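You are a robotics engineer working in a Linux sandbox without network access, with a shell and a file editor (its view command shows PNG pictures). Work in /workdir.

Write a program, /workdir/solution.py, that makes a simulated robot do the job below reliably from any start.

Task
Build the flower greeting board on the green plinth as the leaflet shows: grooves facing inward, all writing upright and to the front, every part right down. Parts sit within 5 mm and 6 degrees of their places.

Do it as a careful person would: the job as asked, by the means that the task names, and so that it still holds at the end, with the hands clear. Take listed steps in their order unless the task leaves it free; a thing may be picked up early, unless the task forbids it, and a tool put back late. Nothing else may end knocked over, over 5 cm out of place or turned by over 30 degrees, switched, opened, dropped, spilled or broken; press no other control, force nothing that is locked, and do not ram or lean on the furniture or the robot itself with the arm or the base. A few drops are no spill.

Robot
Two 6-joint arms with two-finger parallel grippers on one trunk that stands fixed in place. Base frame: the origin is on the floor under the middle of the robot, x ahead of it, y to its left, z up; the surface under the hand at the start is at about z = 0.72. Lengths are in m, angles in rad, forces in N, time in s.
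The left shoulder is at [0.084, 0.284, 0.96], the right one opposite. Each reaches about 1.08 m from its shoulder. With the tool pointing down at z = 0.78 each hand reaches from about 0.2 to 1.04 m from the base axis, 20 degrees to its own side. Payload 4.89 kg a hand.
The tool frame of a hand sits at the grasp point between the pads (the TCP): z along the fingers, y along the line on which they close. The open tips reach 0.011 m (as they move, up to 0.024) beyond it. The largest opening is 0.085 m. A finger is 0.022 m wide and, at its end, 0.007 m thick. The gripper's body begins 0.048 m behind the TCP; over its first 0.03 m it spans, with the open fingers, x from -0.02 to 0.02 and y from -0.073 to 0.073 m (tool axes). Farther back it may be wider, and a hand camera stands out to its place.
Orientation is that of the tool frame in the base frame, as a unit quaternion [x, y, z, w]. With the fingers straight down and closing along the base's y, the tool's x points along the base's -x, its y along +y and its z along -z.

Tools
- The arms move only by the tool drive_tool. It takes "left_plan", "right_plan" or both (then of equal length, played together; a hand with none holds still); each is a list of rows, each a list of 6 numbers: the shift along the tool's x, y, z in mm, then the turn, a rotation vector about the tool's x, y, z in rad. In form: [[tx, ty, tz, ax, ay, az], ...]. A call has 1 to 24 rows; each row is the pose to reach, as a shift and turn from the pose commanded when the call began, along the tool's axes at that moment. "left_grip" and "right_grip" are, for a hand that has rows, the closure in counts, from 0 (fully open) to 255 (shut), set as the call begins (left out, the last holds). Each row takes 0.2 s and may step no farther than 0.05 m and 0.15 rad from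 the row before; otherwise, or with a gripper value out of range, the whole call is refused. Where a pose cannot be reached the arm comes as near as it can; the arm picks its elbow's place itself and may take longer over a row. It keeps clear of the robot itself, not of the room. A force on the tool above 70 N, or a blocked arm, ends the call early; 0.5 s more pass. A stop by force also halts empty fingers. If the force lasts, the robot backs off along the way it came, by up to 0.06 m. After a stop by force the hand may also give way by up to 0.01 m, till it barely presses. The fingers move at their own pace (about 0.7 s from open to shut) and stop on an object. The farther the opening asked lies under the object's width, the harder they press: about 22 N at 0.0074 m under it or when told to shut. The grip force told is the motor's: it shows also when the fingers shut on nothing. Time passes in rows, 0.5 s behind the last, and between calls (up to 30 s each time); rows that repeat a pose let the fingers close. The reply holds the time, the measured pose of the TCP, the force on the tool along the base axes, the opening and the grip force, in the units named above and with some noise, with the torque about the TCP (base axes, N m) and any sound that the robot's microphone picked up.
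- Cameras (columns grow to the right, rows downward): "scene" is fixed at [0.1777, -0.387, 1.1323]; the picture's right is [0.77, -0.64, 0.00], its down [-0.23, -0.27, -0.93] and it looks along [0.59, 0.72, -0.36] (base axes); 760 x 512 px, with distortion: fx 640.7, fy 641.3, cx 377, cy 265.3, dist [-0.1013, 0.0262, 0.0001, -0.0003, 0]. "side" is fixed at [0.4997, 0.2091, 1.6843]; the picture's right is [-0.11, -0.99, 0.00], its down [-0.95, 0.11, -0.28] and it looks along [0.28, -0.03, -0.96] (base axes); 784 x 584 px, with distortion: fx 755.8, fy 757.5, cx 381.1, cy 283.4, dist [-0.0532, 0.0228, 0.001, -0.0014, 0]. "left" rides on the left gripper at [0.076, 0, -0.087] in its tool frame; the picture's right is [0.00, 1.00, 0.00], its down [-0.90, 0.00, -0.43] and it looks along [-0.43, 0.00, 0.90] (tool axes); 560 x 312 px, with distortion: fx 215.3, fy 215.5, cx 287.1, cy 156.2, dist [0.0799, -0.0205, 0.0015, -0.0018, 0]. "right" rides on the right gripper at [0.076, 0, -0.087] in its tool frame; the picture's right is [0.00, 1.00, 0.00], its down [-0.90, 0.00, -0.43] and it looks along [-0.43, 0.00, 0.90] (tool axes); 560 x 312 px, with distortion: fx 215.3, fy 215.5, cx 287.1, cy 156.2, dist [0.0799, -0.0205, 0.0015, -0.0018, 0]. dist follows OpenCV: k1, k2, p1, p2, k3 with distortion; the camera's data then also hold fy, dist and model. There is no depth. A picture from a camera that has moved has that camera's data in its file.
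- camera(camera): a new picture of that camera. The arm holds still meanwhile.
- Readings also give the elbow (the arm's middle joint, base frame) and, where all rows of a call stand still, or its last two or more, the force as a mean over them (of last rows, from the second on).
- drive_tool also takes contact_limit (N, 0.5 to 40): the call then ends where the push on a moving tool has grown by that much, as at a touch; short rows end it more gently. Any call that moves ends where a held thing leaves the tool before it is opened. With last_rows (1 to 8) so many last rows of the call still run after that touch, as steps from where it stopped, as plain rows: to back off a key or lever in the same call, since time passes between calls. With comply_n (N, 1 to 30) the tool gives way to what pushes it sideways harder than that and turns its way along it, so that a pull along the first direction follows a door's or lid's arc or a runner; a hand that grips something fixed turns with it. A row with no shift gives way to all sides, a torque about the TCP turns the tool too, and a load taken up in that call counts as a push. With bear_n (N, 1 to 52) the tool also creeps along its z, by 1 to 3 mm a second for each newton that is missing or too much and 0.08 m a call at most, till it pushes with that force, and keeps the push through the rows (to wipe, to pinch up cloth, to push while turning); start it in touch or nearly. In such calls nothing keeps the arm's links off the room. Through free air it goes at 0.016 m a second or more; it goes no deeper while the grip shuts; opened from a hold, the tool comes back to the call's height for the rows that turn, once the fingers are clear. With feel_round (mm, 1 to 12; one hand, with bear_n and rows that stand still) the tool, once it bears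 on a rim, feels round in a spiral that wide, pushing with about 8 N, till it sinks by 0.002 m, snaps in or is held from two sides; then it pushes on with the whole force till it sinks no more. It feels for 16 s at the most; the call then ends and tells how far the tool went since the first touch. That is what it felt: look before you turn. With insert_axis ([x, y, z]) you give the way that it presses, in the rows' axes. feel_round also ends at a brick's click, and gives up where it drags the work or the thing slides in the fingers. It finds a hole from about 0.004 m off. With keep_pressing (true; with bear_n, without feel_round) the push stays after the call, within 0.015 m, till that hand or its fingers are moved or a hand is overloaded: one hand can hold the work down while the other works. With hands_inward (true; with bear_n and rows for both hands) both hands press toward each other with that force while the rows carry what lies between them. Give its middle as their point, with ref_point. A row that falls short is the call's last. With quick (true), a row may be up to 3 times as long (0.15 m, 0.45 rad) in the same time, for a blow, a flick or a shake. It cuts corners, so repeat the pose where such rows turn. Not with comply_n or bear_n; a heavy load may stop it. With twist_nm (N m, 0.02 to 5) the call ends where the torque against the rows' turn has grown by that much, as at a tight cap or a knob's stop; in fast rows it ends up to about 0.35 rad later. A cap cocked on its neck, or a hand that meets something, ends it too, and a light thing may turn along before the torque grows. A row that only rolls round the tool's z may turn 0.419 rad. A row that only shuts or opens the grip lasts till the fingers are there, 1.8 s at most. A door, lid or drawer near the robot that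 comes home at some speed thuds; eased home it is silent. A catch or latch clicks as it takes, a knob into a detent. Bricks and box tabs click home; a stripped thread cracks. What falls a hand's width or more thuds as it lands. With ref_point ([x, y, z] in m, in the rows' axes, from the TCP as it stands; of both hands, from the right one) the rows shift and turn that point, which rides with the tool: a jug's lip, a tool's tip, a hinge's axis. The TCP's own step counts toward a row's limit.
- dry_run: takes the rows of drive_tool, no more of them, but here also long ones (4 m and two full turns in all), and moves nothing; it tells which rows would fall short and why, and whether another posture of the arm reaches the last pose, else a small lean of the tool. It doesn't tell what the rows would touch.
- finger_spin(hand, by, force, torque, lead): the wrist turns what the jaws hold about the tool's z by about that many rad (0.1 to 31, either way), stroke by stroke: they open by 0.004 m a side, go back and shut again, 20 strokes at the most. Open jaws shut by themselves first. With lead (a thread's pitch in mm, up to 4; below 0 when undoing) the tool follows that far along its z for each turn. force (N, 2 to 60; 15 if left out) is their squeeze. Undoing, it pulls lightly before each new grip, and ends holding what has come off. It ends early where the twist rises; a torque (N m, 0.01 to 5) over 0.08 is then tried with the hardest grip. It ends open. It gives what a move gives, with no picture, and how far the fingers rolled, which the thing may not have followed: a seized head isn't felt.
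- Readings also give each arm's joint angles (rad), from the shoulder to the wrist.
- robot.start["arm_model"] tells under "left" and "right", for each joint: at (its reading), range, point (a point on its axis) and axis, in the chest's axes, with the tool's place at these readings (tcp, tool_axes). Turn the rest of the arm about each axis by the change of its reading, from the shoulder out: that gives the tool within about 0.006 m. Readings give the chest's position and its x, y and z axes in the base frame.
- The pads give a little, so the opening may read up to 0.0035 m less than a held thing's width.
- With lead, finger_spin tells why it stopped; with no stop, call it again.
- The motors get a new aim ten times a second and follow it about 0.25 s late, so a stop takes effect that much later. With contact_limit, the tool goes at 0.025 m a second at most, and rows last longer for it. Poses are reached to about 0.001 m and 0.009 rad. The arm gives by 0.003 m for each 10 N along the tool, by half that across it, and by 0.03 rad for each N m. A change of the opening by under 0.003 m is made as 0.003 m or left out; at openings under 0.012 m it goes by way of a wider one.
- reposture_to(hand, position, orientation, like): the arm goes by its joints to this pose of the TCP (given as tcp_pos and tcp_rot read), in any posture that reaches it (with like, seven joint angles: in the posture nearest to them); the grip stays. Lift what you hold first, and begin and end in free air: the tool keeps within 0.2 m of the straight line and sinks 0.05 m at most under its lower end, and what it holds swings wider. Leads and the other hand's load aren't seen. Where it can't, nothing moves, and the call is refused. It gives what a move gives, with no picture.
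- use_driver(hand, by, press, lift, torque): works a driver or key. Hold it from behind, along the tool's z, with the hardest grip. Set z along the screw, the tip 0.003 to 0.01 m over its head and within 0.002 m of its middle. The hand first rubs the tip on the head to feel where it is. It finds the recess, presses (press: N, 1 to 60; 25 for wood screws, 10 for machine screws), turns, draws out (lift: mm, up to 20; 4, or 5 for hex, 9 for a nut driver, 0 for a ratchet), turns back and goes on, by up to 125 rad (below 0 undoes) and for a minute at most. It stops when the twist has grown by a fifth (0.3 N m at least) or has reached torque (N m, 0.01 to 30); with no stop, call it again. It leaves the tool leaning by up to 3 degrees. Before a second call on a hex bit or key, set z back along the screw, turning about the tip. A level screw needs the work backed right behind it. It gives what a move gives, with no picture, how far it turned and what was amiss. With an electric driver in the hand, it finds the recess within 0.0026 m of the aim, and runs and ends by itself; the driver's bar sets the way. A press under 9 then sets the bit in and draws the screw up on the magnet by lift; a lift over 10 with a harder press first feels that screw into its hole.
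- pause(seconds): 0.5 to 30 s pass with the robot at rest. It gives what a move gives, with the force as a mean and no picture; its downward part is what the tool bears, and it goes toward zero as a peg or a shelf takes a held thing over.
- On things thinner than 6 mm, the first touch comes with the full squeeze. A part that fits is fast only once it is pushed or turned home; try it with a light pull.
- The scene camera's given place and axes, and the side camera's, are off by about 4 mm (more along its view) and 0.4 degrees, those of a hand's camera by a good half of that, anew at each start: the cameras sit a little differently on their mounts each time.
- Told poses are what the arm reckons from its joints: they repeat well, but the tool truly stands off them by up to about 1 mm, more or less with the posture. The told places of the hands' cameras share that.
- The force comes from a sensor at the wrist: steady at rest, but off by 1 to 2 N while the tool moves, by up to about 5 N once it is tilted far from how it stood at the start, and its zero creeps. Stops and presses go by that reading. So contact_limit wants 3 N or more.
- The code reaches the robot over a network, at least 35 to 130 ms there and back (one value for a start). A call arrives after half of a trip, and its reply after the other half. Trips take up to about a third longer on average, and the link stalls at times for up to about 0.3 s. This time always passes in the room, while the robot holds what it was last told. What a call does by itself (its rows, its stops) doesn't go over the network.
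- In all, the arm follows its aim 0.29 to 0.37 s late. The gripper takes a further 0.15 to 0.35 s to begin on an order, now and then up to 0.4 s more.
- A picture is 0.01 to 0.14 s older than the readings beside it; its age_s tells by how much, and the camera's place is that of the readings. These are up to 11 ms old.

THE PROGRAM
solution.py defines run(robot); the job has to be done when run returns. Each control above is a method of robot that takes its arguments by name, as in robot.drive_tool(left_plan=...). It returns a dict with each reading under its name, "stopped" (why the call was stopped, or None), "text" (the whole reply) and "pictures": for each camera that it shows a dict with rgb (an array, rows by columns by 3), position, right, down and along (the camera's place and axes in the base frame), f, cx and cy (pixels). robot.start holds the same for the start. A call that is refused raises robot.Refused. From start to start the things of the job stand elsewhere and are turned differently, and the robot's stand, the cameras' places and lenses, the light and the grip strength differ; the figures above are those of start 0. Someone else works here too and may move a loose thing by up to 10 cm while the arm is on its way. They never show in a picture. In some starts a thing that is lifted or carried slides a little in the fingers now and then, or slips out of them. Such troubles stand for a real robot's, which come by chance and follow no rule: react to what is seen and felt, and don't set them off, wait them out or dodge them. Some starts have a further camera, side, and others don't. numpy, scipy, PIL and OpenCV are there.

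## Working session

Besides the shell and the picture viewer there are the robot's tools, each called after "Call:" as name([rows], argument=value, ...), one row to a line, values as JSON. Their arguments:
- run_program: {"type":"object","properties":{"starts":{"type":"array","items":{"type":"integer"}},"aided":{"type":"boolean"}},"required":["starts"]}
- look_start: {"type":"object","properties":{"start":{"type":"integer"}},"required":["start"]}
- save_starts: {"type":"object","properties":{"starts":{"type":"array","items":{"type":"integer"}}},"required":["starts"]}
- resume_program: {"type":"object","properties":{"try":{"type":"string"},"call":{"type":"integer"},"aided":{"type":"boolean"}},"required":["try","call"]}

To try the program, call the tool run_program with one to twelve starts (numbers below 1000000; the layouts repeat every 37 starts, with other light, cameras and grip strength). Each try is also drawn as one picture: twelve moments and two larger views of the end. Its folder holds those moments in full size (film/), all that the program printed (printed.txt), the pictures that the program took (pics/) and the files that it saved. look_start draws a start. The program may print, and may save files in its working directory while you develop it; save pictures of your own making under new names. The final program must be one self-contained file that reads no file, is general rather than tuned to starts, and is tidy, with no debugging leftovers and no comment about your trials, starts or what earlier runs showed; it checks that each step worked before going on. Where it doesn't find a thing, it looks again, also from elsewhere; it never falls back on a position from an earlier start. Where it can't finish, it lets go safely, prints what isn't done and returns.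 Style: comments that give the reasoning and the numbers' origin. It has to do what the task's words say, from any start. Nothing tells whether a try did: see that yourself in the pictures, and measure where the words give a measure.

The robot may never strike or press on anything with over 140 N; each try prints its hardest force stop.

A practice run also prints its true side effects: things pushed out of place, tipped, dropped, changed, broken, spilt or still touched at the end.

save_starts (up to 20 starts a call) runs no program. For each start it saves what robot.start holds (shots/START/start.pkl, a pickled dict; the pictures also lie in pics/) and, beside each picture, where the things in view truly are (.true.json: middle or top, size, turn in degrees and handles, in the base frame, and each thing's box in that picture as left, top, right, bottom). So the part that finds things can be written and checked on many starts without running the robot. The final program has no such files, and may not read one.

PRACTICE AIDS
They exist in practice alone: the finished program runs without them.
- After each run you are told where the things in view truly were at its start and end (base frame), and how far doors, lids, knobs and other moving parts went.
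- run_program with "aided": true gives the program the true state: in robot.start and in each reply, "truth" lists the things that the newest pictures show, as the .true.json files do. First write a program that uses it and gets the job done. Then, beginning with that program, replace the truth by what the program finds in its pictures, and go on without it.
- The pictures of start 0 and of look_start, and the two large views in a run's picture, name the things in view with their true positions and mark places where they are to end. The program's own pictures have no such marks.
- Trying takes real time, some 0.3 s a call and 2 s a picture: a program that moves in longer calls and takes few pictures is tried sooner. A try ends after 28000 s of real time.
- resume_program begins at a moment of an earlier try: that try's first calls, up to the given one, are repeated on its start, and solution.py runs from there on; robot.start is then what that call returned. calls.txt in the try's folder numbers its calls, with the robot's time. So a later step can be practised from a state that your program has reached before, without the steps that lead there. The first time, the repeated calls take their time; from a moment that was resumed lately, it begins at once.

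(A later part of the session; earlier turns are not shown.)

```bash
cd /workdir; cat dev/src/30_view.py dev/src/40_shapes.py
```

```text
# ---------------------------------------------------------------------------------------- pictures

WOOD_TINT = np.array([1.25, 1.0, 0.68])  # the bench top's colour in neutral light


def ramp(value, zero, one):
    return np.clip((value - zero) / (one - zero), 0, 1)


def colour_classes(rgb):
    """How surely each pixel has each colour, 0 to 1, for a picture scaled to the bench's tint.

    The logarithms of red/green and green/blue hardly change with shading. Wood lies near the line
    yellowness = 1.8 * redness, from the lit top to its darkest sides; gold lies well above it.
    """
    red, green, blue = np.moveaxis(cv2.GaussianBlur(rgb, (0, 0), 0.6) + 0.04, -1, 0)
    redness, yellowness = np.log(red / green), np.log(green / blue)
    lit = ramp(np.maximum(red, np.maximum(green, blue)), 0.08, 0.16)
    golden = ramp(yellowness - 1.8 * redness, 0.2, 0.4)
    greenish = ramp(redness, 0.04, -0.08)
    glare = ramp(green, 0.8, 1.1) * ramp(redness, -0.15, -0.08)  # overexposed yellow loses its red
    neutral = ramp(abs(redness - 0.05), 0.16, 0.1) * ramp(abs(yellowness - 0.1), 0.19, 0.13)
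    classes = {
        "teal": greenish * ramp(yellowness, 0, 0.1) * ramp(yellowness, 0.6, 0.45) * ramp(green, 1.3, 1),
        "leaf": greenish * ramp(yellowness, 0.2, 0.35) * ramp(green, 1.2, 0.9),
        "gold": golden * ramp(yellowness, 0.22, 0.35) * np.maximum(1 - greenish, glare),
        "red": ramp(redness, 0.4, 0.6) * ramp(yellowness, 0.4, 0.25),
        "blue": ramp(yellowness, -0.05, -0.2) * ramp(redness, 0.25, 0.1),
        "pink": ramp(redness, 0.15, 0.28) * ramp(yellowness, 0.22, 0.12) * ramp(red, 0.35, 0.55),
        "white": neutral * ramp(green, 0.3, 0.5),
        "grey": neutral * ramp(green, 0.9, 0.7),
        "wood": ramp(redness, 0.1, 0.15) * ramp(redness, 0.55, 0.45) * ramp(yellowness, 0.2, 0.27) * (1 - golden),
    }
    classes["petal"] = np.minimum(classes["pink"] + 0.6 * classes["white"] + 0.5 * classes["leaf"], 1)
    return np.stack([classes[name] * lit for name in COLOURS], -1)


COLOURS = ("teal", "leaf", "gold", "red", "blue", "white", "grey", "wood", "petal")


class Camera:
    """What is learnt about one camera: its colour cast, and how it truly sits on its mount."""

    def __init__(self, name):
        self.name, self.gain, self.wood_pixels = name, np.full(3, 1 / 150), 0
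        self.error = np.zeros(6)
        # The robot's data: 4 mm and 0.4 degrees, more along the view; a hand's a good half of that.
        spread = np.array([0.004, 0.004, 0.008, 0.007, 0.007, 0.007]) * (0.6 if name in HANDS else 1)
        self.information = np.diag(spread ** -2)

    def balanced(self, rgb):
        """The picture scaled so that the bench has WOOD_TINT, judged from the best sight of it so far."""
        red, green, blue = np.moveaxis(rgb + 1, -1, 0)
        wood = (abs(red / green - 1.25) < 0.13) & (abs(blue / green - 0.74) < 0.12) & (green > 70)
        if wood.sum() > max(self.wood_pixels, 2000):
            self.wood_pixels, self.gain = wood.sum(), WOOD_TINT / np.median(rgb[wood], axis=0)
        return (rgb * self.gain).astype(np.float32)


class View:
    """One picture, with its colours sorted and the robot's own place in it worked out."""

    def __init__(self, camera, picture, robot_boxes):
        self.camera, self.error = camera, np.zeros(6)
        axes = np.array([picture["right"], picture["down"], picture["along"]], float).T
        self.told = pose(picture["position"], Rotation.from_matrix(axes).as_matrix())
        self.focal = np.array([picture["f"], picture.get("fy", picture["f"])])
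        self.centre = np.array([picture["cx"], picture["cy"]])
        self.lens = np.array(picture.get("dist", np.zeros(5)), float)
        self.rgb = camera.balanced(picture["rgb"].astype(np.float32))
        self.size = np.array(self.rgb.shape[1::-1])
        self.colours = colour_classes(self.rgb)
        grid = np.stack(np.meshgrid(*[np.arange(0.5, n, 2) for n in self.size]), -1)
        flat = cv2.undistortPoints(((grid - self.centre) / self.focal).reshape(-1, 1, 2), np.eye(3), self.lens)
        self.rays = unit(np.dstack([flat.reshape(grid.shape), np.ones(grid.shape[:2])]))
        self.robot_ranges = self.ranges(robot_boxes)

    @property
    def frame(self):
        return nudged(self.told, self.camera.error + self.error)

    def project(self, points):
        """Pixel (column, row) of each point, and whether that lies in the picture."""
        local = apply(inverse(self.frame), points)
        flat = local[..., :2] / np.maximum(local[..., 2:], 0.005)
        # Far outside the picture the lens polynomial folds back, so it is held at the corners' radius.
        square = np.minimum((flat ** 2).sum(-1, keepdims=True), ((0.55 * self.size / self.focal) ** 2).sum())
        k1, k2, p1, p2, k3 = self.lens
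        slant = np.array([p2, p1])
        swell = 1 + square * (k1 + square * (k2 + square * k3)) + 2 * np.clip(flat, -2, 2) @ slant[:, None]
        pixels = (flat * swell + square * slant) * self.focal + self.centre
        return pixels, (local[..., 2] > 0.02) & np.all((pixels >= 0) & (pixels <= self.size - 1), -1)

    def locate(self, points):
        """The row and column where each point shows, and whether it shows well before any part of the robot."""
        pixels, shown = self.project(points)
        column, row = np.moveaxis(np.clip(np.rint(pixels), 0, self.size - 1).astype(int), -1, 0)
        ranges = np.linalg.norm(points - self.told[:3, 3], axis=-1)
        return row, column, shown & (ranges < self.robot_ranges[row, column] - 0.04)

    def ranges(self, boxes):
        """For each pixel: how far off the boxes are there, worked out at every second pixel."""
        frame = self.frame
        ranges = boxes.entry(frame[:3, 3], self.rays.reshape(-1, 3) @ frame[:3, :3].T)
        return cv2.resize(ranges.reshape(self.rays.shape[:2]), tuple(self.size), interpolation=cv2.INTER_NEAREST)


# ------------------------------------------------------------------------------- the parts' shapes

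def block(low, high):
    return list(itertools.product(*zip(low, high)))


def lathe(*profile):
    """Corners of a round solid with these (radius, height) rings."""
    angles = np.arange(14) * 2 * np.pi / 14
    return [(radius * np.cos(a), radius * np.sin(a), height) for radius, height in profile for a in angles]


class Solid:
    """A convex piece of a part, from its corners in mm. `rough` is how far its outline may stray."""

    def __init__(self, corners, colour, back=None, rough=0.0):
        self.hull, self.rough = ConvexHull(np.array(corners, float) / 1000), rough
        self.normals, self.offsets = self.hull.equations[:, :3], self.hull.equations[:, 3]
        self.colours = np.where(self.normals[:, 1] > 0.99, COLOURS.index(back or colour), COLOURS.index(colour))

    def hides(self, eye, points):
        """Which points lie behind it or in it, by more than the 0.2 mm that spares its own edges."""
        out_eye, out = (p @ self.normals.T + self.offsets + 0.0002 for p in (eye, points))
        share = out_eye / np.where(out_eye == out, 1e-12, out_eye - out)
        enter = np.where(out < out_eye, share, 0).max(1)
        return enter < np.minimum(np.where(out > out_eye, share, 1).min(1), 1)

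    def patches(self, count, random):
        """Points spread over the faces, as rows: place, normal, area, colour."""
        corners = self.hull.points[self.hull.simplices]
        areas = np.linalg.norm(np.cross(corners[:, 1] - corners[:, 0], corners[:, 2] - corners[:, 0]), axis=1) / 2
        faces = np.searchsorted(np.cumsum(areas) / areas.sum(), (np.arange(count) + 0.5) / count)
        places = np.einsum("nk,nki->ni", random.dirichlet((1, 1, 1), count), corners[faces])
        return np.c_[places, self.normals[faces], np.full(count, areas.sum() / count), self.colours[faces]]

    def edges(self):
        """Points along the edges, as rows: see edge_rows()."""
        rows = []
        for face, neighbours in enumerate(self.hull.neighbors):
            for other in neighbours[neighbours > face]:
                if self.normals[face] @ self.normals[other] < 0.9999:
                    ends = self.hull.points[np.intersect1d(*self.hull.simplices[[face, other]])]
                    rows.append(edge_rows(*ends, self.normals[[face, other]], self.colours[[face, other]], self.rough))
        return np.concatenate(rows)


def edge_rows(start, end, normals, colours, rough=0.0):
    """Points some 4 mm apart on an edge: place, the piece of edge each stands for, both faces' normals,
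    the roughness, both faces' colours, and a further colour that may show there."""
    count = max(1, round(np.linalg.norm(end - start) / 0.004))
    places = start + ((np.arange(count) + 0.5) / count)[:, None] * (end - start)
    return np.c_[places, np.tile(np.r_[(end - start) / count, np.ravel(normals), rough, colours, colours[0]], (count, 1))]


class Shape:
    """A kind of thing. Its origin is the middle of its foot, z is up and its front faces -y.

    rests:    its orientations at rest, but for the turn about the vertical
    likeness: the turns about its middle that leave its outline as it is, but are not the same
    symmetry: the turns about its middle that change nothing
    hollows:  dark openings that tell the likenesses apart, as (middle, normal, step to the plain face)
    grips:    where it can be held, as (point, closing axis, width, cost)
    stand:    the wooden block that it stands in, in the kit
    """

    def __init__(self, name, solids, boxes, rests, likeness=(), symmetry=(), hollows=(), grips=(), stand=Boxes()):
        self.name, self.solids, self.boxes, self.grips, self.stand = name, solids, boxes, grips, stand
        self.rests, self.corners = np.array(rests), np.concatenate([s.hull.points[s.hull.vertices] for s in solids])
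        low, high = self.corners.min(0), self.corners.max(0)
        self.middle, self.size, self.length = (low + high) / 2, high - low, (high - low).max()
        self.likeness, self.symmetry = (np.array([pose(self.middle - axes @ self.middle, axes)
                                                  for axes in (UPRIGHT, *turns)]) for turns in (likeness, symmetry))
        # Marks are rows of place, normal and brightness.
        self.marks = np.array([(*np.add(middle, light * np.array(step)) / 1000, *normal, light)
                               for middle, normal, step in hollows for light in (0, 1)]).reshape(-1, 7)
        random, area = np.random.default_rng(0), sum(s.hull.area for s in solids)
        patches = np.concatenate([s.patches(round(140 * s.hull.area / area), random) for s in solids])
        buried = [(patches[:, :3] + 0.001 * patches[:, 3:6]) @ s.normals.T + s.offsets < 0 for s in solids]
        self.patches = patches[~np.any([b.all(1) for b in buried], axis=0)]
        self.edges = np.concatenate([s.edges() for s in solids])
        self.colours = {COLOURS[int(colour)] for colour in self.patches[:, 7]}


def flat_part(name, size, colours, grips, stand):
    span = np.multiply(size, (-0.5, -0.5, 0)), np.multiply(size, (0.5, 0.5, 1))
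    return Shape(name, [Solid(block(*span), *colours)], Boxes.spanning(span),
                 [UPRIGHT, turn(X, QUARTER), turn(X, -QUARTER)], [turn(axis, np.pi) for axis in (Z, Y, X)],
                 grips=grips, stand=Boxes.spanning(stand))


# Sizes in mm, measured in the hand cameras' pictures.
UPRIGHT, QUARTER = np.eye(3), np.pi / 2
PLINTH_TOP = 28
SOCKET_X, SOCKET_Y, SOCKET_DEPTH = 100, 20, 22
HOLE_X, HOLE_Y, HOLE_DEPTH = 88, -28, 20
SLOT_Y, SLOT_DEPTH = -30, 10
POST_LENGTH, PANEL_HEIGHT, CROWN_DEPTH = 173, 66, 16
STAND_FLOOR = 0.006  # m; parts stand this far above the bench in their blocks

PLINTH_SPAN = (-125, -50, 0), (125, 50, PLINTH_TOP)
PLINTH = Shape("plinth", [Solid(block(*PLINTH_SPAN), "teal")], Boxes.spanning(PLINTH_SPAN),
               [UPRIGHT], likeness=[turn(Z, np.pi)],
               hollows=[((side * SOCKET_X + dx, SOCKET_Y + dy, PLINTH_TOP), Z, (0, 19, 0))
                        for side in (-1, 1) for dx in (-5, 5) for dy in (-5, 5)]
               + [((x, SLOT_Y, PLINTH_TOP), Z, (0, 10, 0)) for x in range(-25, 26, 10)])
# The gold stripe along its foot passes for the lower edge, so the long lower edges are left out.
PLINTH.edges = PLINTH.edges[(PLINTH.edges[:, 2] > 0) | (PLINTH.edges[:, 3] == 0)]

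# A post's groove is in its +x face and runs from end to end.
POST = Shape("post", [Solid(block((-9, -9, 3), (9, 9, POST_LENGTH - 3))
                            + block((-7.5, -7.5, 0), (7.5, 7.5, POST_LENGTH)), "gold")],
             Boxes.spanning([(-9, -9, 0), (9, 9, POST_LENGTH)]), [UPRIGHT, turn(X, QUARTER)],
             likeness=[turn(Z, quarters * QUARTER) for quarters in (1, 2, 3)], symmetry=[turn(X, np.pi)],
             hollows=[((9, 0, z), X, (0, side * 5.5, 0)) for z in range(15, 165, 10) for side in (-1, 1)],
             grips=[((0, 0, z), axis, 18, cost) for z, cost in ((155, 0), (125, 0.1), (90, 0.2)) for axis in (X, Y)],
             stand=Boxes.spanning([(-23, -76, -6), (23, 23, 20)]))

# A panel is pinched at its top edge; one that lies flat can only be taken across its edges.
PANEL_GRIPS = ([((x, 0, 48), Y, 5, abs(x) / 100) for x in (-60, -30, 0, 30, 60)]
               + [((x, 0, PANEL_HEIGHT / 2), Z, PANEL_HEIGHT, 0.5 + abs(x) / 100) for x in (-50, -20, 0, 20, 50)])
RED_PANEL, BLUE_PANEL = (flat_part(colour + " panel", (192, 5, PANEL_HEIGHT), (colour, "grey"), PANEL_GRIPS,
                                   [(-109, -23, -6), (109, 23, 14)]) for colour in ("red", "blue"))
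for panel in (RED_PANEL, BLUE_PANEL):  # a border of flowers, 12 mm wide, runs along the front's long edges
    panel.edges[panel.edges[:, 3] != 0, 15] = COLOURS.index("petal")
    panel.patches = panel.patches[(panel.patches[:, 4] > -0.9) | (abs(panel.patches[:, 2] - panel.middle[2]) < 0.02)]
# In front of the board the hand has no room to pinch the card's faces, so it is set in by its ends.
CARD = flat_part("name card", (64, 3, 40), ["white"],
                 [((0, 0, 31), X, 64, 0), ((0, 0, 20), X, 64, 0.2), ((0, 0, 20), Z, 40, 0.5)]
                 + [((x, 0, z), Y, 3, 0.3) for x, z in ((0, 28), (0, 10), (-20, 20), (20, 20))],
                 [(-42, -14, -5), (42, 14, 9)])

ARCH = [(x, side * half, z) for x in np.linspace(-116, 116, 9) for side in (-1, 1)
        for half, z in ((14, 22), (15, 52 - 22 * (x / 116) ** 2), (6, 60 - 22 * (x / 116) ** 2))]
CROWN = Shape("crown", [Solid(ARCH, "petal", rough=0.002), Solid(block((-118, -16, 0), (118, 16, 22)), "leaf")],
              Boxes.spanning([(-118, -16, 0), (118, 16, 46)], [(-85, -16, 46), (85, 16, 62)]),
              [UPRIGHT, turn(X, QUARTER)], symmetry=[turn(Z, np.pi)],
              grips=[((x, 0, 18), Y, 32, x / 60) for x in (0, 30, 55)] + [((0, 0, 31), Z, 62, 1)])
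CROWN.colours |= {"white", "gold"}

POSY = Shape("posy", [Solid(lathe((13, 32), (17, 37), (16.5, 45), (12, 52), (5, 55)), "gold", rough=0.001),
                      Solid(lathe((3, 25), (13, 32)), "leaf", rough=0.001),
                      Solid(lathe((1.8, 0), (3, 2.5), (3, 25)), "leaf")],
             Boxes.spanning([(-3, -3, 0), (3, 3, 28)], [(-16, -16, 28), (16, 16, 55)]),
             [turn(X, tilt) for tilt in (0, 0, 1.3, 1.6, 1.9, np.pi)],
             symmetry=[turn(Z, sixteenths * np.pi / 8) for sixteenths in range(1, 16)],
             grips=[((0, 0, 42), X, 34, 0), ((0, 0, 11), X, 6, 2)])

# A leaflet is a sheet that leans back by 0.5 rad on a base plate.
SHEET = [(x, y + thickness, z) for x in (-210, 210) for y, z in ((0, 0), (147, 265)) for thickness in (0, 3)]
LEAFLET = Shape("leaflet", [Solid(SHEET, "white"), Solid(block((-210, 3, 0), (210, 193, 2)), "white")],
                Boxes([pose((0, 0.078, 0.131), turn(X, -0.506))], [(0.21, 0.004, 0.152)])
                + Boxes.spanning([(-210, 0, 0), (210, 193, 3)], [(-150, 70, 0), (150, 193, 120)]), [UPRIGHT])
LEAFLET.colours |= {"grey", "petal"}


class Thing:
    """A part and where it is believed to be."""

    def __init__(self, shape, frame):
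        self.shape, self.frame = shape, frame
        self.sides_known = len(shape.likeness) == 1
        self.shown = {}  # set by fit(), for each view: how much of its outline was found, and how much was due

    @property
    def middle(self):
        return apply(self.frame, self.shape.middle)

    @property
    def boxes(self):
        return self.shape.boxes.at(self.frame)

    @property
    def upright(self):
        return self.frame[2, 2] > 0.98

    @property
    def points(self):
        return apply(self.frame, self.shape.patches[::5, :3])

    def match(self, views=None):
        """The share of its outline that the views show. A short piece matches by chance more easily,
        so each view is charged a few points."""
        found, due = np.sum([self.shown[view] for view in views or self.shown], axis=0)
        return found / (due + 8 + 3 * len(views or self.shown))
```

```bash
cd /workdir; cat dev/src/50_fit.py dev/src/60_room.py
```

```text
# ---------------------------------------------------------------------------- finding and measuring

class Outline:
    """The edge points of a thing that one view shows, each with the picture's edges found across it."""

    STEP = 0.5  # pixels between samples

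    def __init__(self, thing, view, blockers, reach):
        self.thing, self.view = thing, view
        rows, eye = thing.shape.edges, view.frame[:3, 3]
        own_eye = apply(inverse(thing.frame), eye)
        sight = unit(own_eye - rows[:, :3])
        facing = np.stack([np.sum(sight * rows[:, 6:9], 1), np.sum(sight * rows[:, 9:12], 1)], 1)
        bend = np.sum(rows[:, 6:9] * rows[:, 9:12], 1)
        outer = (facing > 0).sum(1) == 1
        crease = (facing.min(1) > 0.15) & ((bend < 0.3) | (bend > 0.9999)) & (rows[:, 12] == 0)
        keep = (outer | crease) & view.locate(apply(thing.frame, rows[:, :3]))[2]
        for solid in thing.shape.solids:
            keep[keep] = ~solid.hides(own_eye, rows[keep, :3])
        keep[keep] = ~blockers.hide(eye, apply(thing.frame, rows[keep, :3]))
        rows, facing, self.outer = rows[keep], facing[keep], outer[keep]
        self.points, self.lengths = rows[:, :3], np.linalg.norm(rows[:, 3:6], axis=1)

        def shown(points):
            return view.project(apply(thing.frame, points))[0]

        self.pixels = shown(self.points)
        along = shown(self.points + rows[:, 3:6]) - self.pixels
        across = unit(along[:, ::-1] * (1, -1))
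        outward = shown(self.points + 0.001 * (rows[:, 6:9] + rows[:, 9:12])) - self.pixels
        self.across = across * np.where(np.sum(across * outward, 1) < 0, -1, 1)[:, None]
        self.rough = rows[:, 12] * view.focal[0] / np.linalg.norm(own_eye - self.points, axis=1)
        # Points closer together than 3 pixels repeat each other; a crease is less sure than an outline.
        self.worth = np.minimum(np.linalg.norm(along, axis=1) / 3, 1) * np.where(self.outer, 1, 0.5)
        self.offsets, self.strengths = self.find_edges(rows[:, 13:16].astype(int), reach)

    def find_edges(self, colours, reach):
        """Along each line across the outline: where the colour changes fastest, and how well that fits
        an edge with the thing's colour on its inner side only."""
        steps = np.arange(-reach - 2, reach + 2.01, self.STEP)
        column, row = np.moveaxis(self.pixels[:, None] + steps[:, None] * self.across[:, None], -1, 0)

        def along_lines(image, channel):
            return ndimage.map_coordinates(image, [row, column, channel + 0 * row], order=1, mode="nearest")

        rgb = np.stack([along_lines(self.view.rgb, channel) for channel in range(3)], -1)
        own = np.max([along_lines(self.view.colours, colour[:, None]) for colour in colours.T], axis=0)
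        change = np.linalg.norm(rgb[:, 4:-2] - rgb[:, 2:-4], axis=-1)
        before, here, after = change[:, :-2], change[:, 1:-1], change[:, 2:]
        peak = (here > before) & (here >= after)
        offsets = steps[4:-4] + self.STEP * peak * (after - before) / (2 * (2 * here - before - after) + 1e-9)
        inner, outer = np.maximum(own[:, :-8], own[:, 2:-6]), own[:, 8:]
        fitting = np.where(self.outer[:, None], inner * (1 - 0.7 * outer), np.maximum(inner, outer))
        contrast = here / (rgb[:, 4:-4].mean(-1) + 0.15)
        return offsets, peak * fitting * ramp(contrast, 0.05, 0.3)

    def misses(self, window):
        """How many pixels each point lies short of the edges near it, and how surely there is one."""
        moved = np.sum((self.view.project(apply(self.thing.frame, self.points))[0] - self.pixels) * self.across, 1)
        gaps = self.offsets - moved[:, None]
        weights = self.strengths * np.exp(-0.5 * (gaps / np.hypot(window, self.rough)[:, None]) ** 2)
        total = weights.sum(1) + 1e-9
        return (weights * gaps).sum(1) / total, np.minimum(total, 1)

    def leverage(self, frame):
        """Pixels across the outline for each part of a step of the thing, told in this frame's axes."""
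        world, eye = apply(self.thing.frame, self.points), self.view.frame
        seen = apply(inverse(eye), world)
        pull = self.across * self.view.focal / seen[:, 2:]
        pull = np.c_[pull, -np.sum(pull * seen[:, :2], 1) / seen[:, 2]] @ eye[:3, :3].T @ frame[:3, :3]
        return np.c_[pull, np.cross(apply(inverse(frame), world), pull)]


# Each picture's pose has its own error: the told poses are up to 1 mm off, with the arm's posture.
POSTURE_SPREAD = np.array([0.0005] * 3 + [0.0015] * 3)


def fit(beliefs, views, blockers, reach=6, calibrate=False):
    """Moves things till their edges lie on the pictures' edges (Gauss-Newton, with a narrowing window).

    A belief is (thing, pivot, spread): the thing may be off by about that step of the pivot frame. The
    cameras' errors are solved along, so that things seen together are placed rightly to each other;
    with `calibrate` they are kept.
    """
    things, cameras = [b[0] for b in beliefs], list(dict.fromkeys(v.camera for v in views))
    members = things + cameras + views
    slot = {member: slice(6 * i, 6 * i + 6) for i, member in enumerate(members)}
    prior = block_diag(*[np.diag(np.asarray(b[2], float) ** -2) for b in beliefs],
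                       *[c.information for c in cameras], *[np.diag(POSTURE_SPREAD ** -2)] * len(views))
    state, errors = np.zeros(len(prior)), [c.error for c in cameras]
    pivots = {thing: (pivot, inverse(pivot) @ thing.frame) for thing, pivot, _ in beliefs}
    for windows in (np.geomspace(reach / 2, 1.2, 6), (1.5, 1.1, 0.9, 0.8, 0.8)):
        outlines = [Outline(thing, view, sum((t.boxes for t in things if t is not thing), blockers),
                            round(2 * windows[0] + 1)) for thing in things for view in views]
        for window in windows:
            normal, right = prior.copy(), -prior @ state
            for line in outlines:
                miss, sure = line.misses(window)
                weight = sure * line.worth * (line.outer | (window < 1.3)) / (window ** 2 + 4 * line.rough ** 2)
                by_eye = -line.leverage(line.view.frame)
                rates = np.c_[line.leverage(line.thing.frame @ inverse(pivots[line.thing][1])), by_eye, by_eye]
                at = np.r_[slot[line.thing], slot[line.view.camera], slot[line.view]]
                normal[np.ix_(at, at)] += rates.T @ (weight[:, None] * rates)
                right[at] += rates.T @ (weight * miss)
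            state += np.linalg.solve(normal, right)
            for thing, (pivot, rest) in pivots.items():
                thing.frame = nudged(pivot, state[slot[thing]]) @ rest
            for camera, error in zip(cameras, errors):
                camera.error = error + state[slot[camera]]
            for view in views:
                view.error = state[slot[view]]
    for thing in things:
        thing.shown = {line.view: (line.worth * line.outer @ ramp(line.misses(0.9)[1], 0.05, 0.3), line.worth @ line.outer)
                       for line in outlines if line.thing is thing}
    for camera, error in zip(cameras, errors):
        if calibrate:
            camera.information = np.linalg.inv(np.linalg.inv(normal)[slot[camera], slot[camera]])
        else:
            camera.error = error
    for view in views:
        view.error = np.zeros(6)


def brightness(view, frame, marks, blockers):
    """The logarithm of the brightness at these marks, and how squarely the view shows each (0: not at all)."""
    points, eye = apply(frame, marks[:, :3]), view.frame[:3, 3]
    normals = marks[:, 3:6] @ frame[:3, :3].T
    facing = ramp(np.sum(normals * unit(eye - points), axis=1), 0.3, 0.7)
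    facing *= view.locate(points)[2] & ~blockers.hide(eye, points + 0.002 * normals)
    green = ndimage.map_coordinates(view.rgb[..., 1], view.project(points)[0].T[::-1], order=1, mode="nearest")
    return np.log(green + 0.05), facing


def side_scores(thing, views, blockers):
    """How well the views bear out the marks of each of the thing's likenesses. Marks that are seen count by
    their correlation with the picture, less 0.3: so a hidden face wins if the others are seen to be plain."""
    marks, scores = thing.shape.marks, np.zeros(len(thing.shape.likeness))
    for (i, likeness), view in itertools.product(enumerate(thing.shape.likeness), views):
        seen, weights = brightness(view, thing.frame @ likeness, marks, blockers)
        if np.count_nonzero(weights) > 0.25 * len(marks):
            (expected, shared), (_, found) = np.cov(marks[:, 6], seen, aweights=weights)
            scores[i] += weights.mean() * (shared / np.sqrt(expected * (found + PLAIN ** 2) + 1e-12) - 0.3)
    return scores


PLAIN = 0.03  # grain and shading make a plain face's brightness vary by less than this share


def learn_print(thing, views, blockers):
    """Notes the print on an upright part's front as its marks, to know it again should the part fall.
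    Returns whether a view shows print there."""
    length, thickness, height = thing.shape.size
    step = height / 40
    x, z = np.meshgrid(np.arange(3 * step - length / 2, length / 2 - 3 * step, step),
                       np.arange(thing.shape.stand.highest + 2 * step, height - 2 * step, step))
    marks = np.array([(a, -thickness / 2, b, *-Y) for a, b in zip(x.ravel(), z.ravel())])
    seen, weights = max((brightness(view, thing.frame, marks, blockers) for view in views), key=lambda b: b[1].sum())
    seen, shown = seen.reshape(x.shape), (weights > 0).reshape(x.shape) + 1e-9
    fine, coarse = (ndimage.gaussian_filter(seen * shown, n) / ndimage.gaussian_filter(shown, n) for n in (0.8, 8))
    pattern = (fine - coarse).ravel()
    if np.mean(weights > 0) < 0.5 or pattern[weights > 0].std() < PLAIN:
        return False
    thing.shape.marks, thing.sides_known = np.c_[marks, pattern][weights > 0], True
    return True


# ---------------------------------------------------------------------------------------- the room

BENCH_DEPTH = 0.543
SIDE_WALL = 0.083  # the wall's distance from the bench's left end; the back wall stands at its edge


def bench_corner(views):
    """The frame at the bench's front left corner (x along it, y into it), from where wood shows."""
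    cell = 0.005
    base = np.stack(np.meshgrid(np.arange(-0.2, 1.3, cell), np.arange(-1.1, 1.1, cell), [BENCH_Z]), -1)[:, :, 0]
    wood, seen = np.zeros((2, *base.shape[:2]))
    for view in views:
        row, column, shown = view.locate(base)
        lit = ramp(view.rgb[row, column, 1], 0.35, 0.55)  # the bench's edge and legs are darker
        wood += view.colours[row, column, COLOURS.index("wood")] * lit * shown
        seen += shown
    # Only at the bench's own height do most views agree on wood, and over more than thin streaks.
    points, bins = base[ndimage.binary_opening(wood > 0.6 * seen, np.ones((3, 3)))], np.arange(-2, 2, cell)

    def edge(way):
        """The line across this way that has most wood in the 0.08 m behind it, and none before it."""
        before = np.r_[0, np.histogram(points @ way, bins)[0].cumsum()]
        worth = before[16:] - 3 * before[:-16]
        return worth.max(), bins[worth.argmax()]

    (area, front), heading = max((edge(turn(Z, heading)[:, 0]), heading)
                                 for heading in np.radians(np.arange(-70, 70, 0.5)))
    if area * cell ** 2 < 0.01:
        raise Trouble("the bench is not in sight")
    axes = turn(Z, heading - QUARTER)
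    return pose(axes @ (np.percentile(points @ axes[:, 0], 0.3), front, BENCH_Z), axes)


class Room:
    """Everything that the arms must keep clear of."""

    def __init__(self, bench):
        self.bench, self.things, self.stands, self.clutter = bench, [], {}, Boxes()
        depth, wall = 1000 * BENCH_DEPTH, -1000 * SIDE_WALL
        self.top = Boxes.spanning([(0, 0, -700), (2500, depth, 0)]).at(bench)
        self.walls = Boxes.spanning([(wall - 300, -2000, -700), (wall, depth, 1500)],
                                    [(wall, depth, 0), (2500, depth + 300, 1500)]).at(bench)
        self.surveyed = 0.0  # how far along the bench all things are known

    def furnishings(self, *but):
        """The boxes of what stands on the bench."""
        return sum([thing.boxes for thing in self.things if thing not in but] + list(self.stands.values()), Boxes())

    def obstacles(self, *but, doubt=0.0):
        """All but these things. Where things stand on the bench is known only within the doubt."""
        # Where nothing is known yet, things may stand as high as a leaflet.
        unknown = Boxes.spanning([(1000 * self.surveyed, 0, 0), (2500, 1000 * BENCH_DEPTH, 270)]).at(self.bench)
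        return (self.furnishings(*but) + self.clutter).grown((doubt, doubt, 0)) + self.top + self.walls + TRUNK + unknown

    def stand_of(self, thing):
        """The block that a thing stands in, if it is upright at the height for that; blocks are square to the bench."""
        standing = thing.upright and thing.frame[2, 3] < BENCH_Z + 0.012
        return thing.shape.stand.at(pose(thing.frame[:3, 3], self.bench[:3, :3])) if standing else Boxes()

    def scatter(self, count=250000):
        """Random points over the bench as far as the arms reach, most of them low."""
        shares = np.random.default_rng(2).random((count, 3)) ** (1, 1, 2.5)
        return apply(self.bench, shares * (1.2, BENCH_DEPTH, 0.18) + (0, 0, 0.002))

    def note_clutter(self, views):
        """Boxes for other things: where two views show something unknown on the bench and none bare wood."""
        cell, heights = 0.012, np.arange(0.008, 0.2, 0.012)
        grid = np.stack(np.meshgrid(np.arange(0, 1.2, cell), np.arange(0, BENCH_DEPTH, cell), heights), -1)
        points, known = apply(self.bench, grid), self.furnishings().grown(0.008)
        filled, bare = np.zeros(grid.shape[:3], int), np.zeros(grid.shape[:3], bool)
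        for view in views:
            other = ndimage.binary_opening(view.colours[..., COLOURS.index("wood")] < 0.3, np.ones((2, 2)))
            on_bench = view.ranges(self.top.grown((-0.01, -0.01, 0))) < view.ranges(known + self.walls)
            row, column, shown = view.locate(points)
            # Widened by half a cell (4 pixels from the survey's height), so that thin things count.
            filled += shown & ndimage.binary_dilation(other & on_bench & (view.robot_ranges > 8), iterations=4)[row, column]
            bare |= shown & on_bench[row, column] & ~ndimage.binary_dilation(other, iterations=4)[row, column]
        standing = np.logical_and.accumulate(~bare, axis=2) & (filled >= 2)
        tops = ndimage.maximum_filter((standing * (heights + cell / 2)).max(2), 2)[1::2, 1::2]  # 2 x 2 to a box
        places = np.dstack([grid[1::2, 1::2, 0, :2] - cell / 2, tops / 2])[tops > 0]
        self.clutter = Boxes([pose(p) for p in places], [(cell, cell, p[2]) for p in places]).at(self.bench)

    def clear_away(self, thing):
        """Drops the clutter that has turned out to be this thing."""
        keep = thing.boxes.distance(self.clutter.frames[:, :3, 3]) > 0.02
        self.clutter = Boxes(self.clutter.frames[keep], self.clutter.halves[keep])


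class Search:
    """Looks for a shape by colour: that pose is best whose faces cover most of their own colours.

    `freedom` is 0 for a thing that stands upright, 1 for one at rest in any way, 2 for one that may lean.
    """

    def __init__(self, sought, views, room, freedom):
        self.shape, self.views, self.room, self.freedom = sought.shape, views, room, freedom
        self.colours, self.channel = np.unique(self.shape.patches[:, 7].astype(int), return_inverse=True)
        self.known, self.blockers = [thing for thing in room.things if thing is not sought], room.furnishings(sought)
        self.random = np.random.default_rng(1)
        self.ranges = [view.ranges(self.blockers) for view in views]
        self.evidence = [self.unexplained(view) for view in views]

    def unexplained(self, view):
        """Evidence for each of the shape's colours, -1 to 1; at most 0 where something known has it."""
        layers, bench = [], view.ranges(self.room.top)
        for colour in self.colours:
            name, layer = COLOURS[colour], view.colours[..., colour]
            alike = sum((t.boxes for t in self.known if name in t.shape.colours), Boxes())
            if name in ("red", "blue") or self.shape is LEAFLET:  # fill in the print
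                layer = cv2.morphologyEx(layer, cv2.MORPH_CLOSE, np.ones((31, 31) if self.shape is LEAFLET else (7, 7)))
            if name in LEAFLET.colours:
                alike += self.room.walls + TRUNK
            layers.append(np.minimum(2 * layer - 1, view.ranges(alike.grown(0.004)) >= bench))
        return np.stack(layers, -1)

    def readings(self, points, layers):
        """For each view: the evidence (..., colour) at the points, 0 for those that it cannot see."""
        for view, evidence, ranges in zip(self.views, layers, self.ranges):
            row, column, shown = view.locate(points)
            shown &= np.linalg.norm(points - view.frame[:3, 3], axis=-1) < ranges[row, column] + 0.003
            yield view, evidence[row, column] * shown[..., None]

    def score(self, frames, strictness=1.0):
        """The area (summed over the views) that shows the right colour, less that which doesn't."""
        patches, axes = self.shape.patches, frames[:, :3, :3].swapaxes(1, 2)
        normals, total = patches[:, 3:6] @ axes, 0
        sunk = np.outer(frames[:, 2, 2] > 0.98, patches[:, 2] < self.shape.stand.highest)
        for view, values in self.readings(patches[:, :3] @ axes + frames[:, None, :3, 3], self.evidence):
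            values = values[:, np.arange(len(patches)), self.channel] * ~sunk
            facing = np.einsum("npi,ni->np", normals, unit(view.frame[:3, 3] - frames[:, :3, 3]))
            # Seen at a grazing angle, a face mirrors the bench; so it is not held against the pose.
            against = np.minimum(values, 0) * strictness * ramp(facing, 0.2, 0.6)
            total += (against + np.maximum(values, 0)) * np.maximum(facing, 0) @ patches[:, 6]
        return total

    def clouds(self, points):
        """Clusters of the points that the views agree to have one of the colours, the surest first."""
        widened = [ndimage.maximum_filter(evidence, (4, 4, 1)) for evidence in self.evidence]
        agreement = sum(np.minimum(values, 1.5 * values).max(-1) for _, values in self.readings(points, widened))
        points, weights = points[agreement > 1.2][:6000], agreement[agreement > 1.2][:6000] ** 3
        while len(points) > 2:
            seeds = points[self.random.choice(len(points), 300, p=weights / weights.sum())]
            near = np.linalg.norm(seeds[:, None] - points, axis=-1) < 0.55 * self.shape.length
            members = near[np.argmax(near @ weights)]
            yield points[members], weights[members] / weights[members].sum()
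            points, weights = points[~members], weights[~members]

    def guesses(self, points, weights, count=900):
        """Poses at rest that put some point of the shape on some point of the cloud."""
        frames = np.tile(np.eye(4), (count, 1, 1))
        spins = self.random.uniform(-1, 1, count) * (0.3 if self.shape is LEAFLET else np.pi)  # it faces the front
        frames[:, :3, :3] = (self.room.bench[:3, :3] @ Rotation.from_rotvec(np.outer(spins, Z)).as_matrix()
                             @ self.random.choice(self.shape.rests if self.freedom else [UPRIGHT], count))
        own = np.einsum("nij,nj->ni", frames[:, :3, :3], self.random.choice(self.shape.patches[:, :3], count))
        frames[:, :3, 3] = self.random.choice(points, count, p=weights) - own
        return frames

    def settle(self, frames):
        """Sets each pose on the bench, or on the block beneath its middle, whichever is nearer."""
        lowest = (self.shape.corners @ frames[:, 2, :3].T).min(0) + frames[:, 2, 3]
        level = (self.blockers.frames[:, 2, 2] > 0.98) & (self.freedom > 0)
        inside = (abs(self.blockers.local(frames[:, :3] @ np.r_[self.shape.middle, 1])) < self.blockers.halves)
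        tops = np.where(inside[..., :2].all(-1) & level, self.blockers.frames[:, 2, 3] + self.blockers.halves[:, 2], 0)
        in_stand = len(self.shape.stand.frames) * (frames[:, 2, 2] > 0.98)
        floors = np.c_[BENCH_Z + STAND_FLOOR * in_stand, tops]
        floor = floors[np.arange(len(frames)), abs(floors - lowest[:, None]).argmin(1)]
        frames[:, 2, 3] += np.maximum(BENCH_Z - lowest, 0) if self.freedom == 2 else floor - lowest
        return frames

    def climb(self, frames):
        """The best pose after rounds of keeping the best few and trying ever smaller changes of them."""
        axes = np.array([self.freedom == 2, self.freedom == 2, 1])
        for step, strictness in zip(np.geomspace(0.1 * self.shape.length, 0.001, 9), np.linspace(0.3, 1.5, 9)):
            best = frames[np.argsort(-self.score(self.settle(frames), strictness))[:12]]
            frames = np.repeat(best, 12, axis=0)
            changes = self.random.normal(0, step, (len(frames), 6)) * (self.random.random((len(frames), 6)) < 0.6)
            changes[::12] = 0
            swing = Rotation.from_rotvec(changes[:, 3:] * axes * 3 / self.shape.length).as_matrix()
            arm = frames[:, :3, :3] @ self.shape.middle
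            frames[:, :3, 3] += changes[:, :3] + arm - np.einsum("nij,nj->ni", swing, arm)
            frames[:, :3, :3] = swing @ frames[:, :3, :3]
        return best[0]

    def fitted(self, frame):
        thing = Thing(self.shape, frame)
        fit([resting(thing, self.freedom == 2)], self.views, self.blockers + self.room.stand_of(thing))
        return thing

    def candidates(self, points, count=6):
        """The fitted thing for each of the surest clouds among the points, the best outline first."""
        found = [self.fitted(self.climb(self.guesses(*cloud))) for cloud in itertools.islice(self.clouds(points), count)]
        solid = sum((t.boxes for t in self.known if t.shape is not PLINTH), self.room.walls)
        found = [thing for thing in found if solid.distance(apply(thing.frame, self.shape.patches[:, :3])).min() > -0.012]
        found.sort(key=lambda thing: -thing.match())
        if found and self.shape.length > 0.15:  # only its ends tell where a long thing is, so try it lengthways
            way = found[0].frame[:3, self.shape.size.argmax()] * (1, 1, 0)
            slid = [self.fitted(shifted(found[0].frame, by * way)) for by in (-0.02, -0.01, 0.01, 0.02)]
            found[0] = max(found[:1] + slid, key=Thing.match)
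        return found


def resting(thing, leaning=False):
    """The belief about a thing at rest: what stands may sway in its block, what lies on a face is level."""
    height, tilt = 0.0003, 0.001
    if thing.shape in (PLINTH, LEAFLET):
        thing.frame = pose((*thing.frame[:2, 3], BENCH_Z), turn(Z, np.arctan2(thing.frame[1, 0], thing.frame[0, 0])))
    elif leaning:
        height, tilt = 0.01, 0.3
    elif thing.upright or thing.shape in (POSY, CROWN):
        height, tilt = 0.003, 0.03 if thing.upright else 0.2
    return thing, pose(thing.middle), (0.01, 0.01, height, tilt, tilt, 0.15)
```

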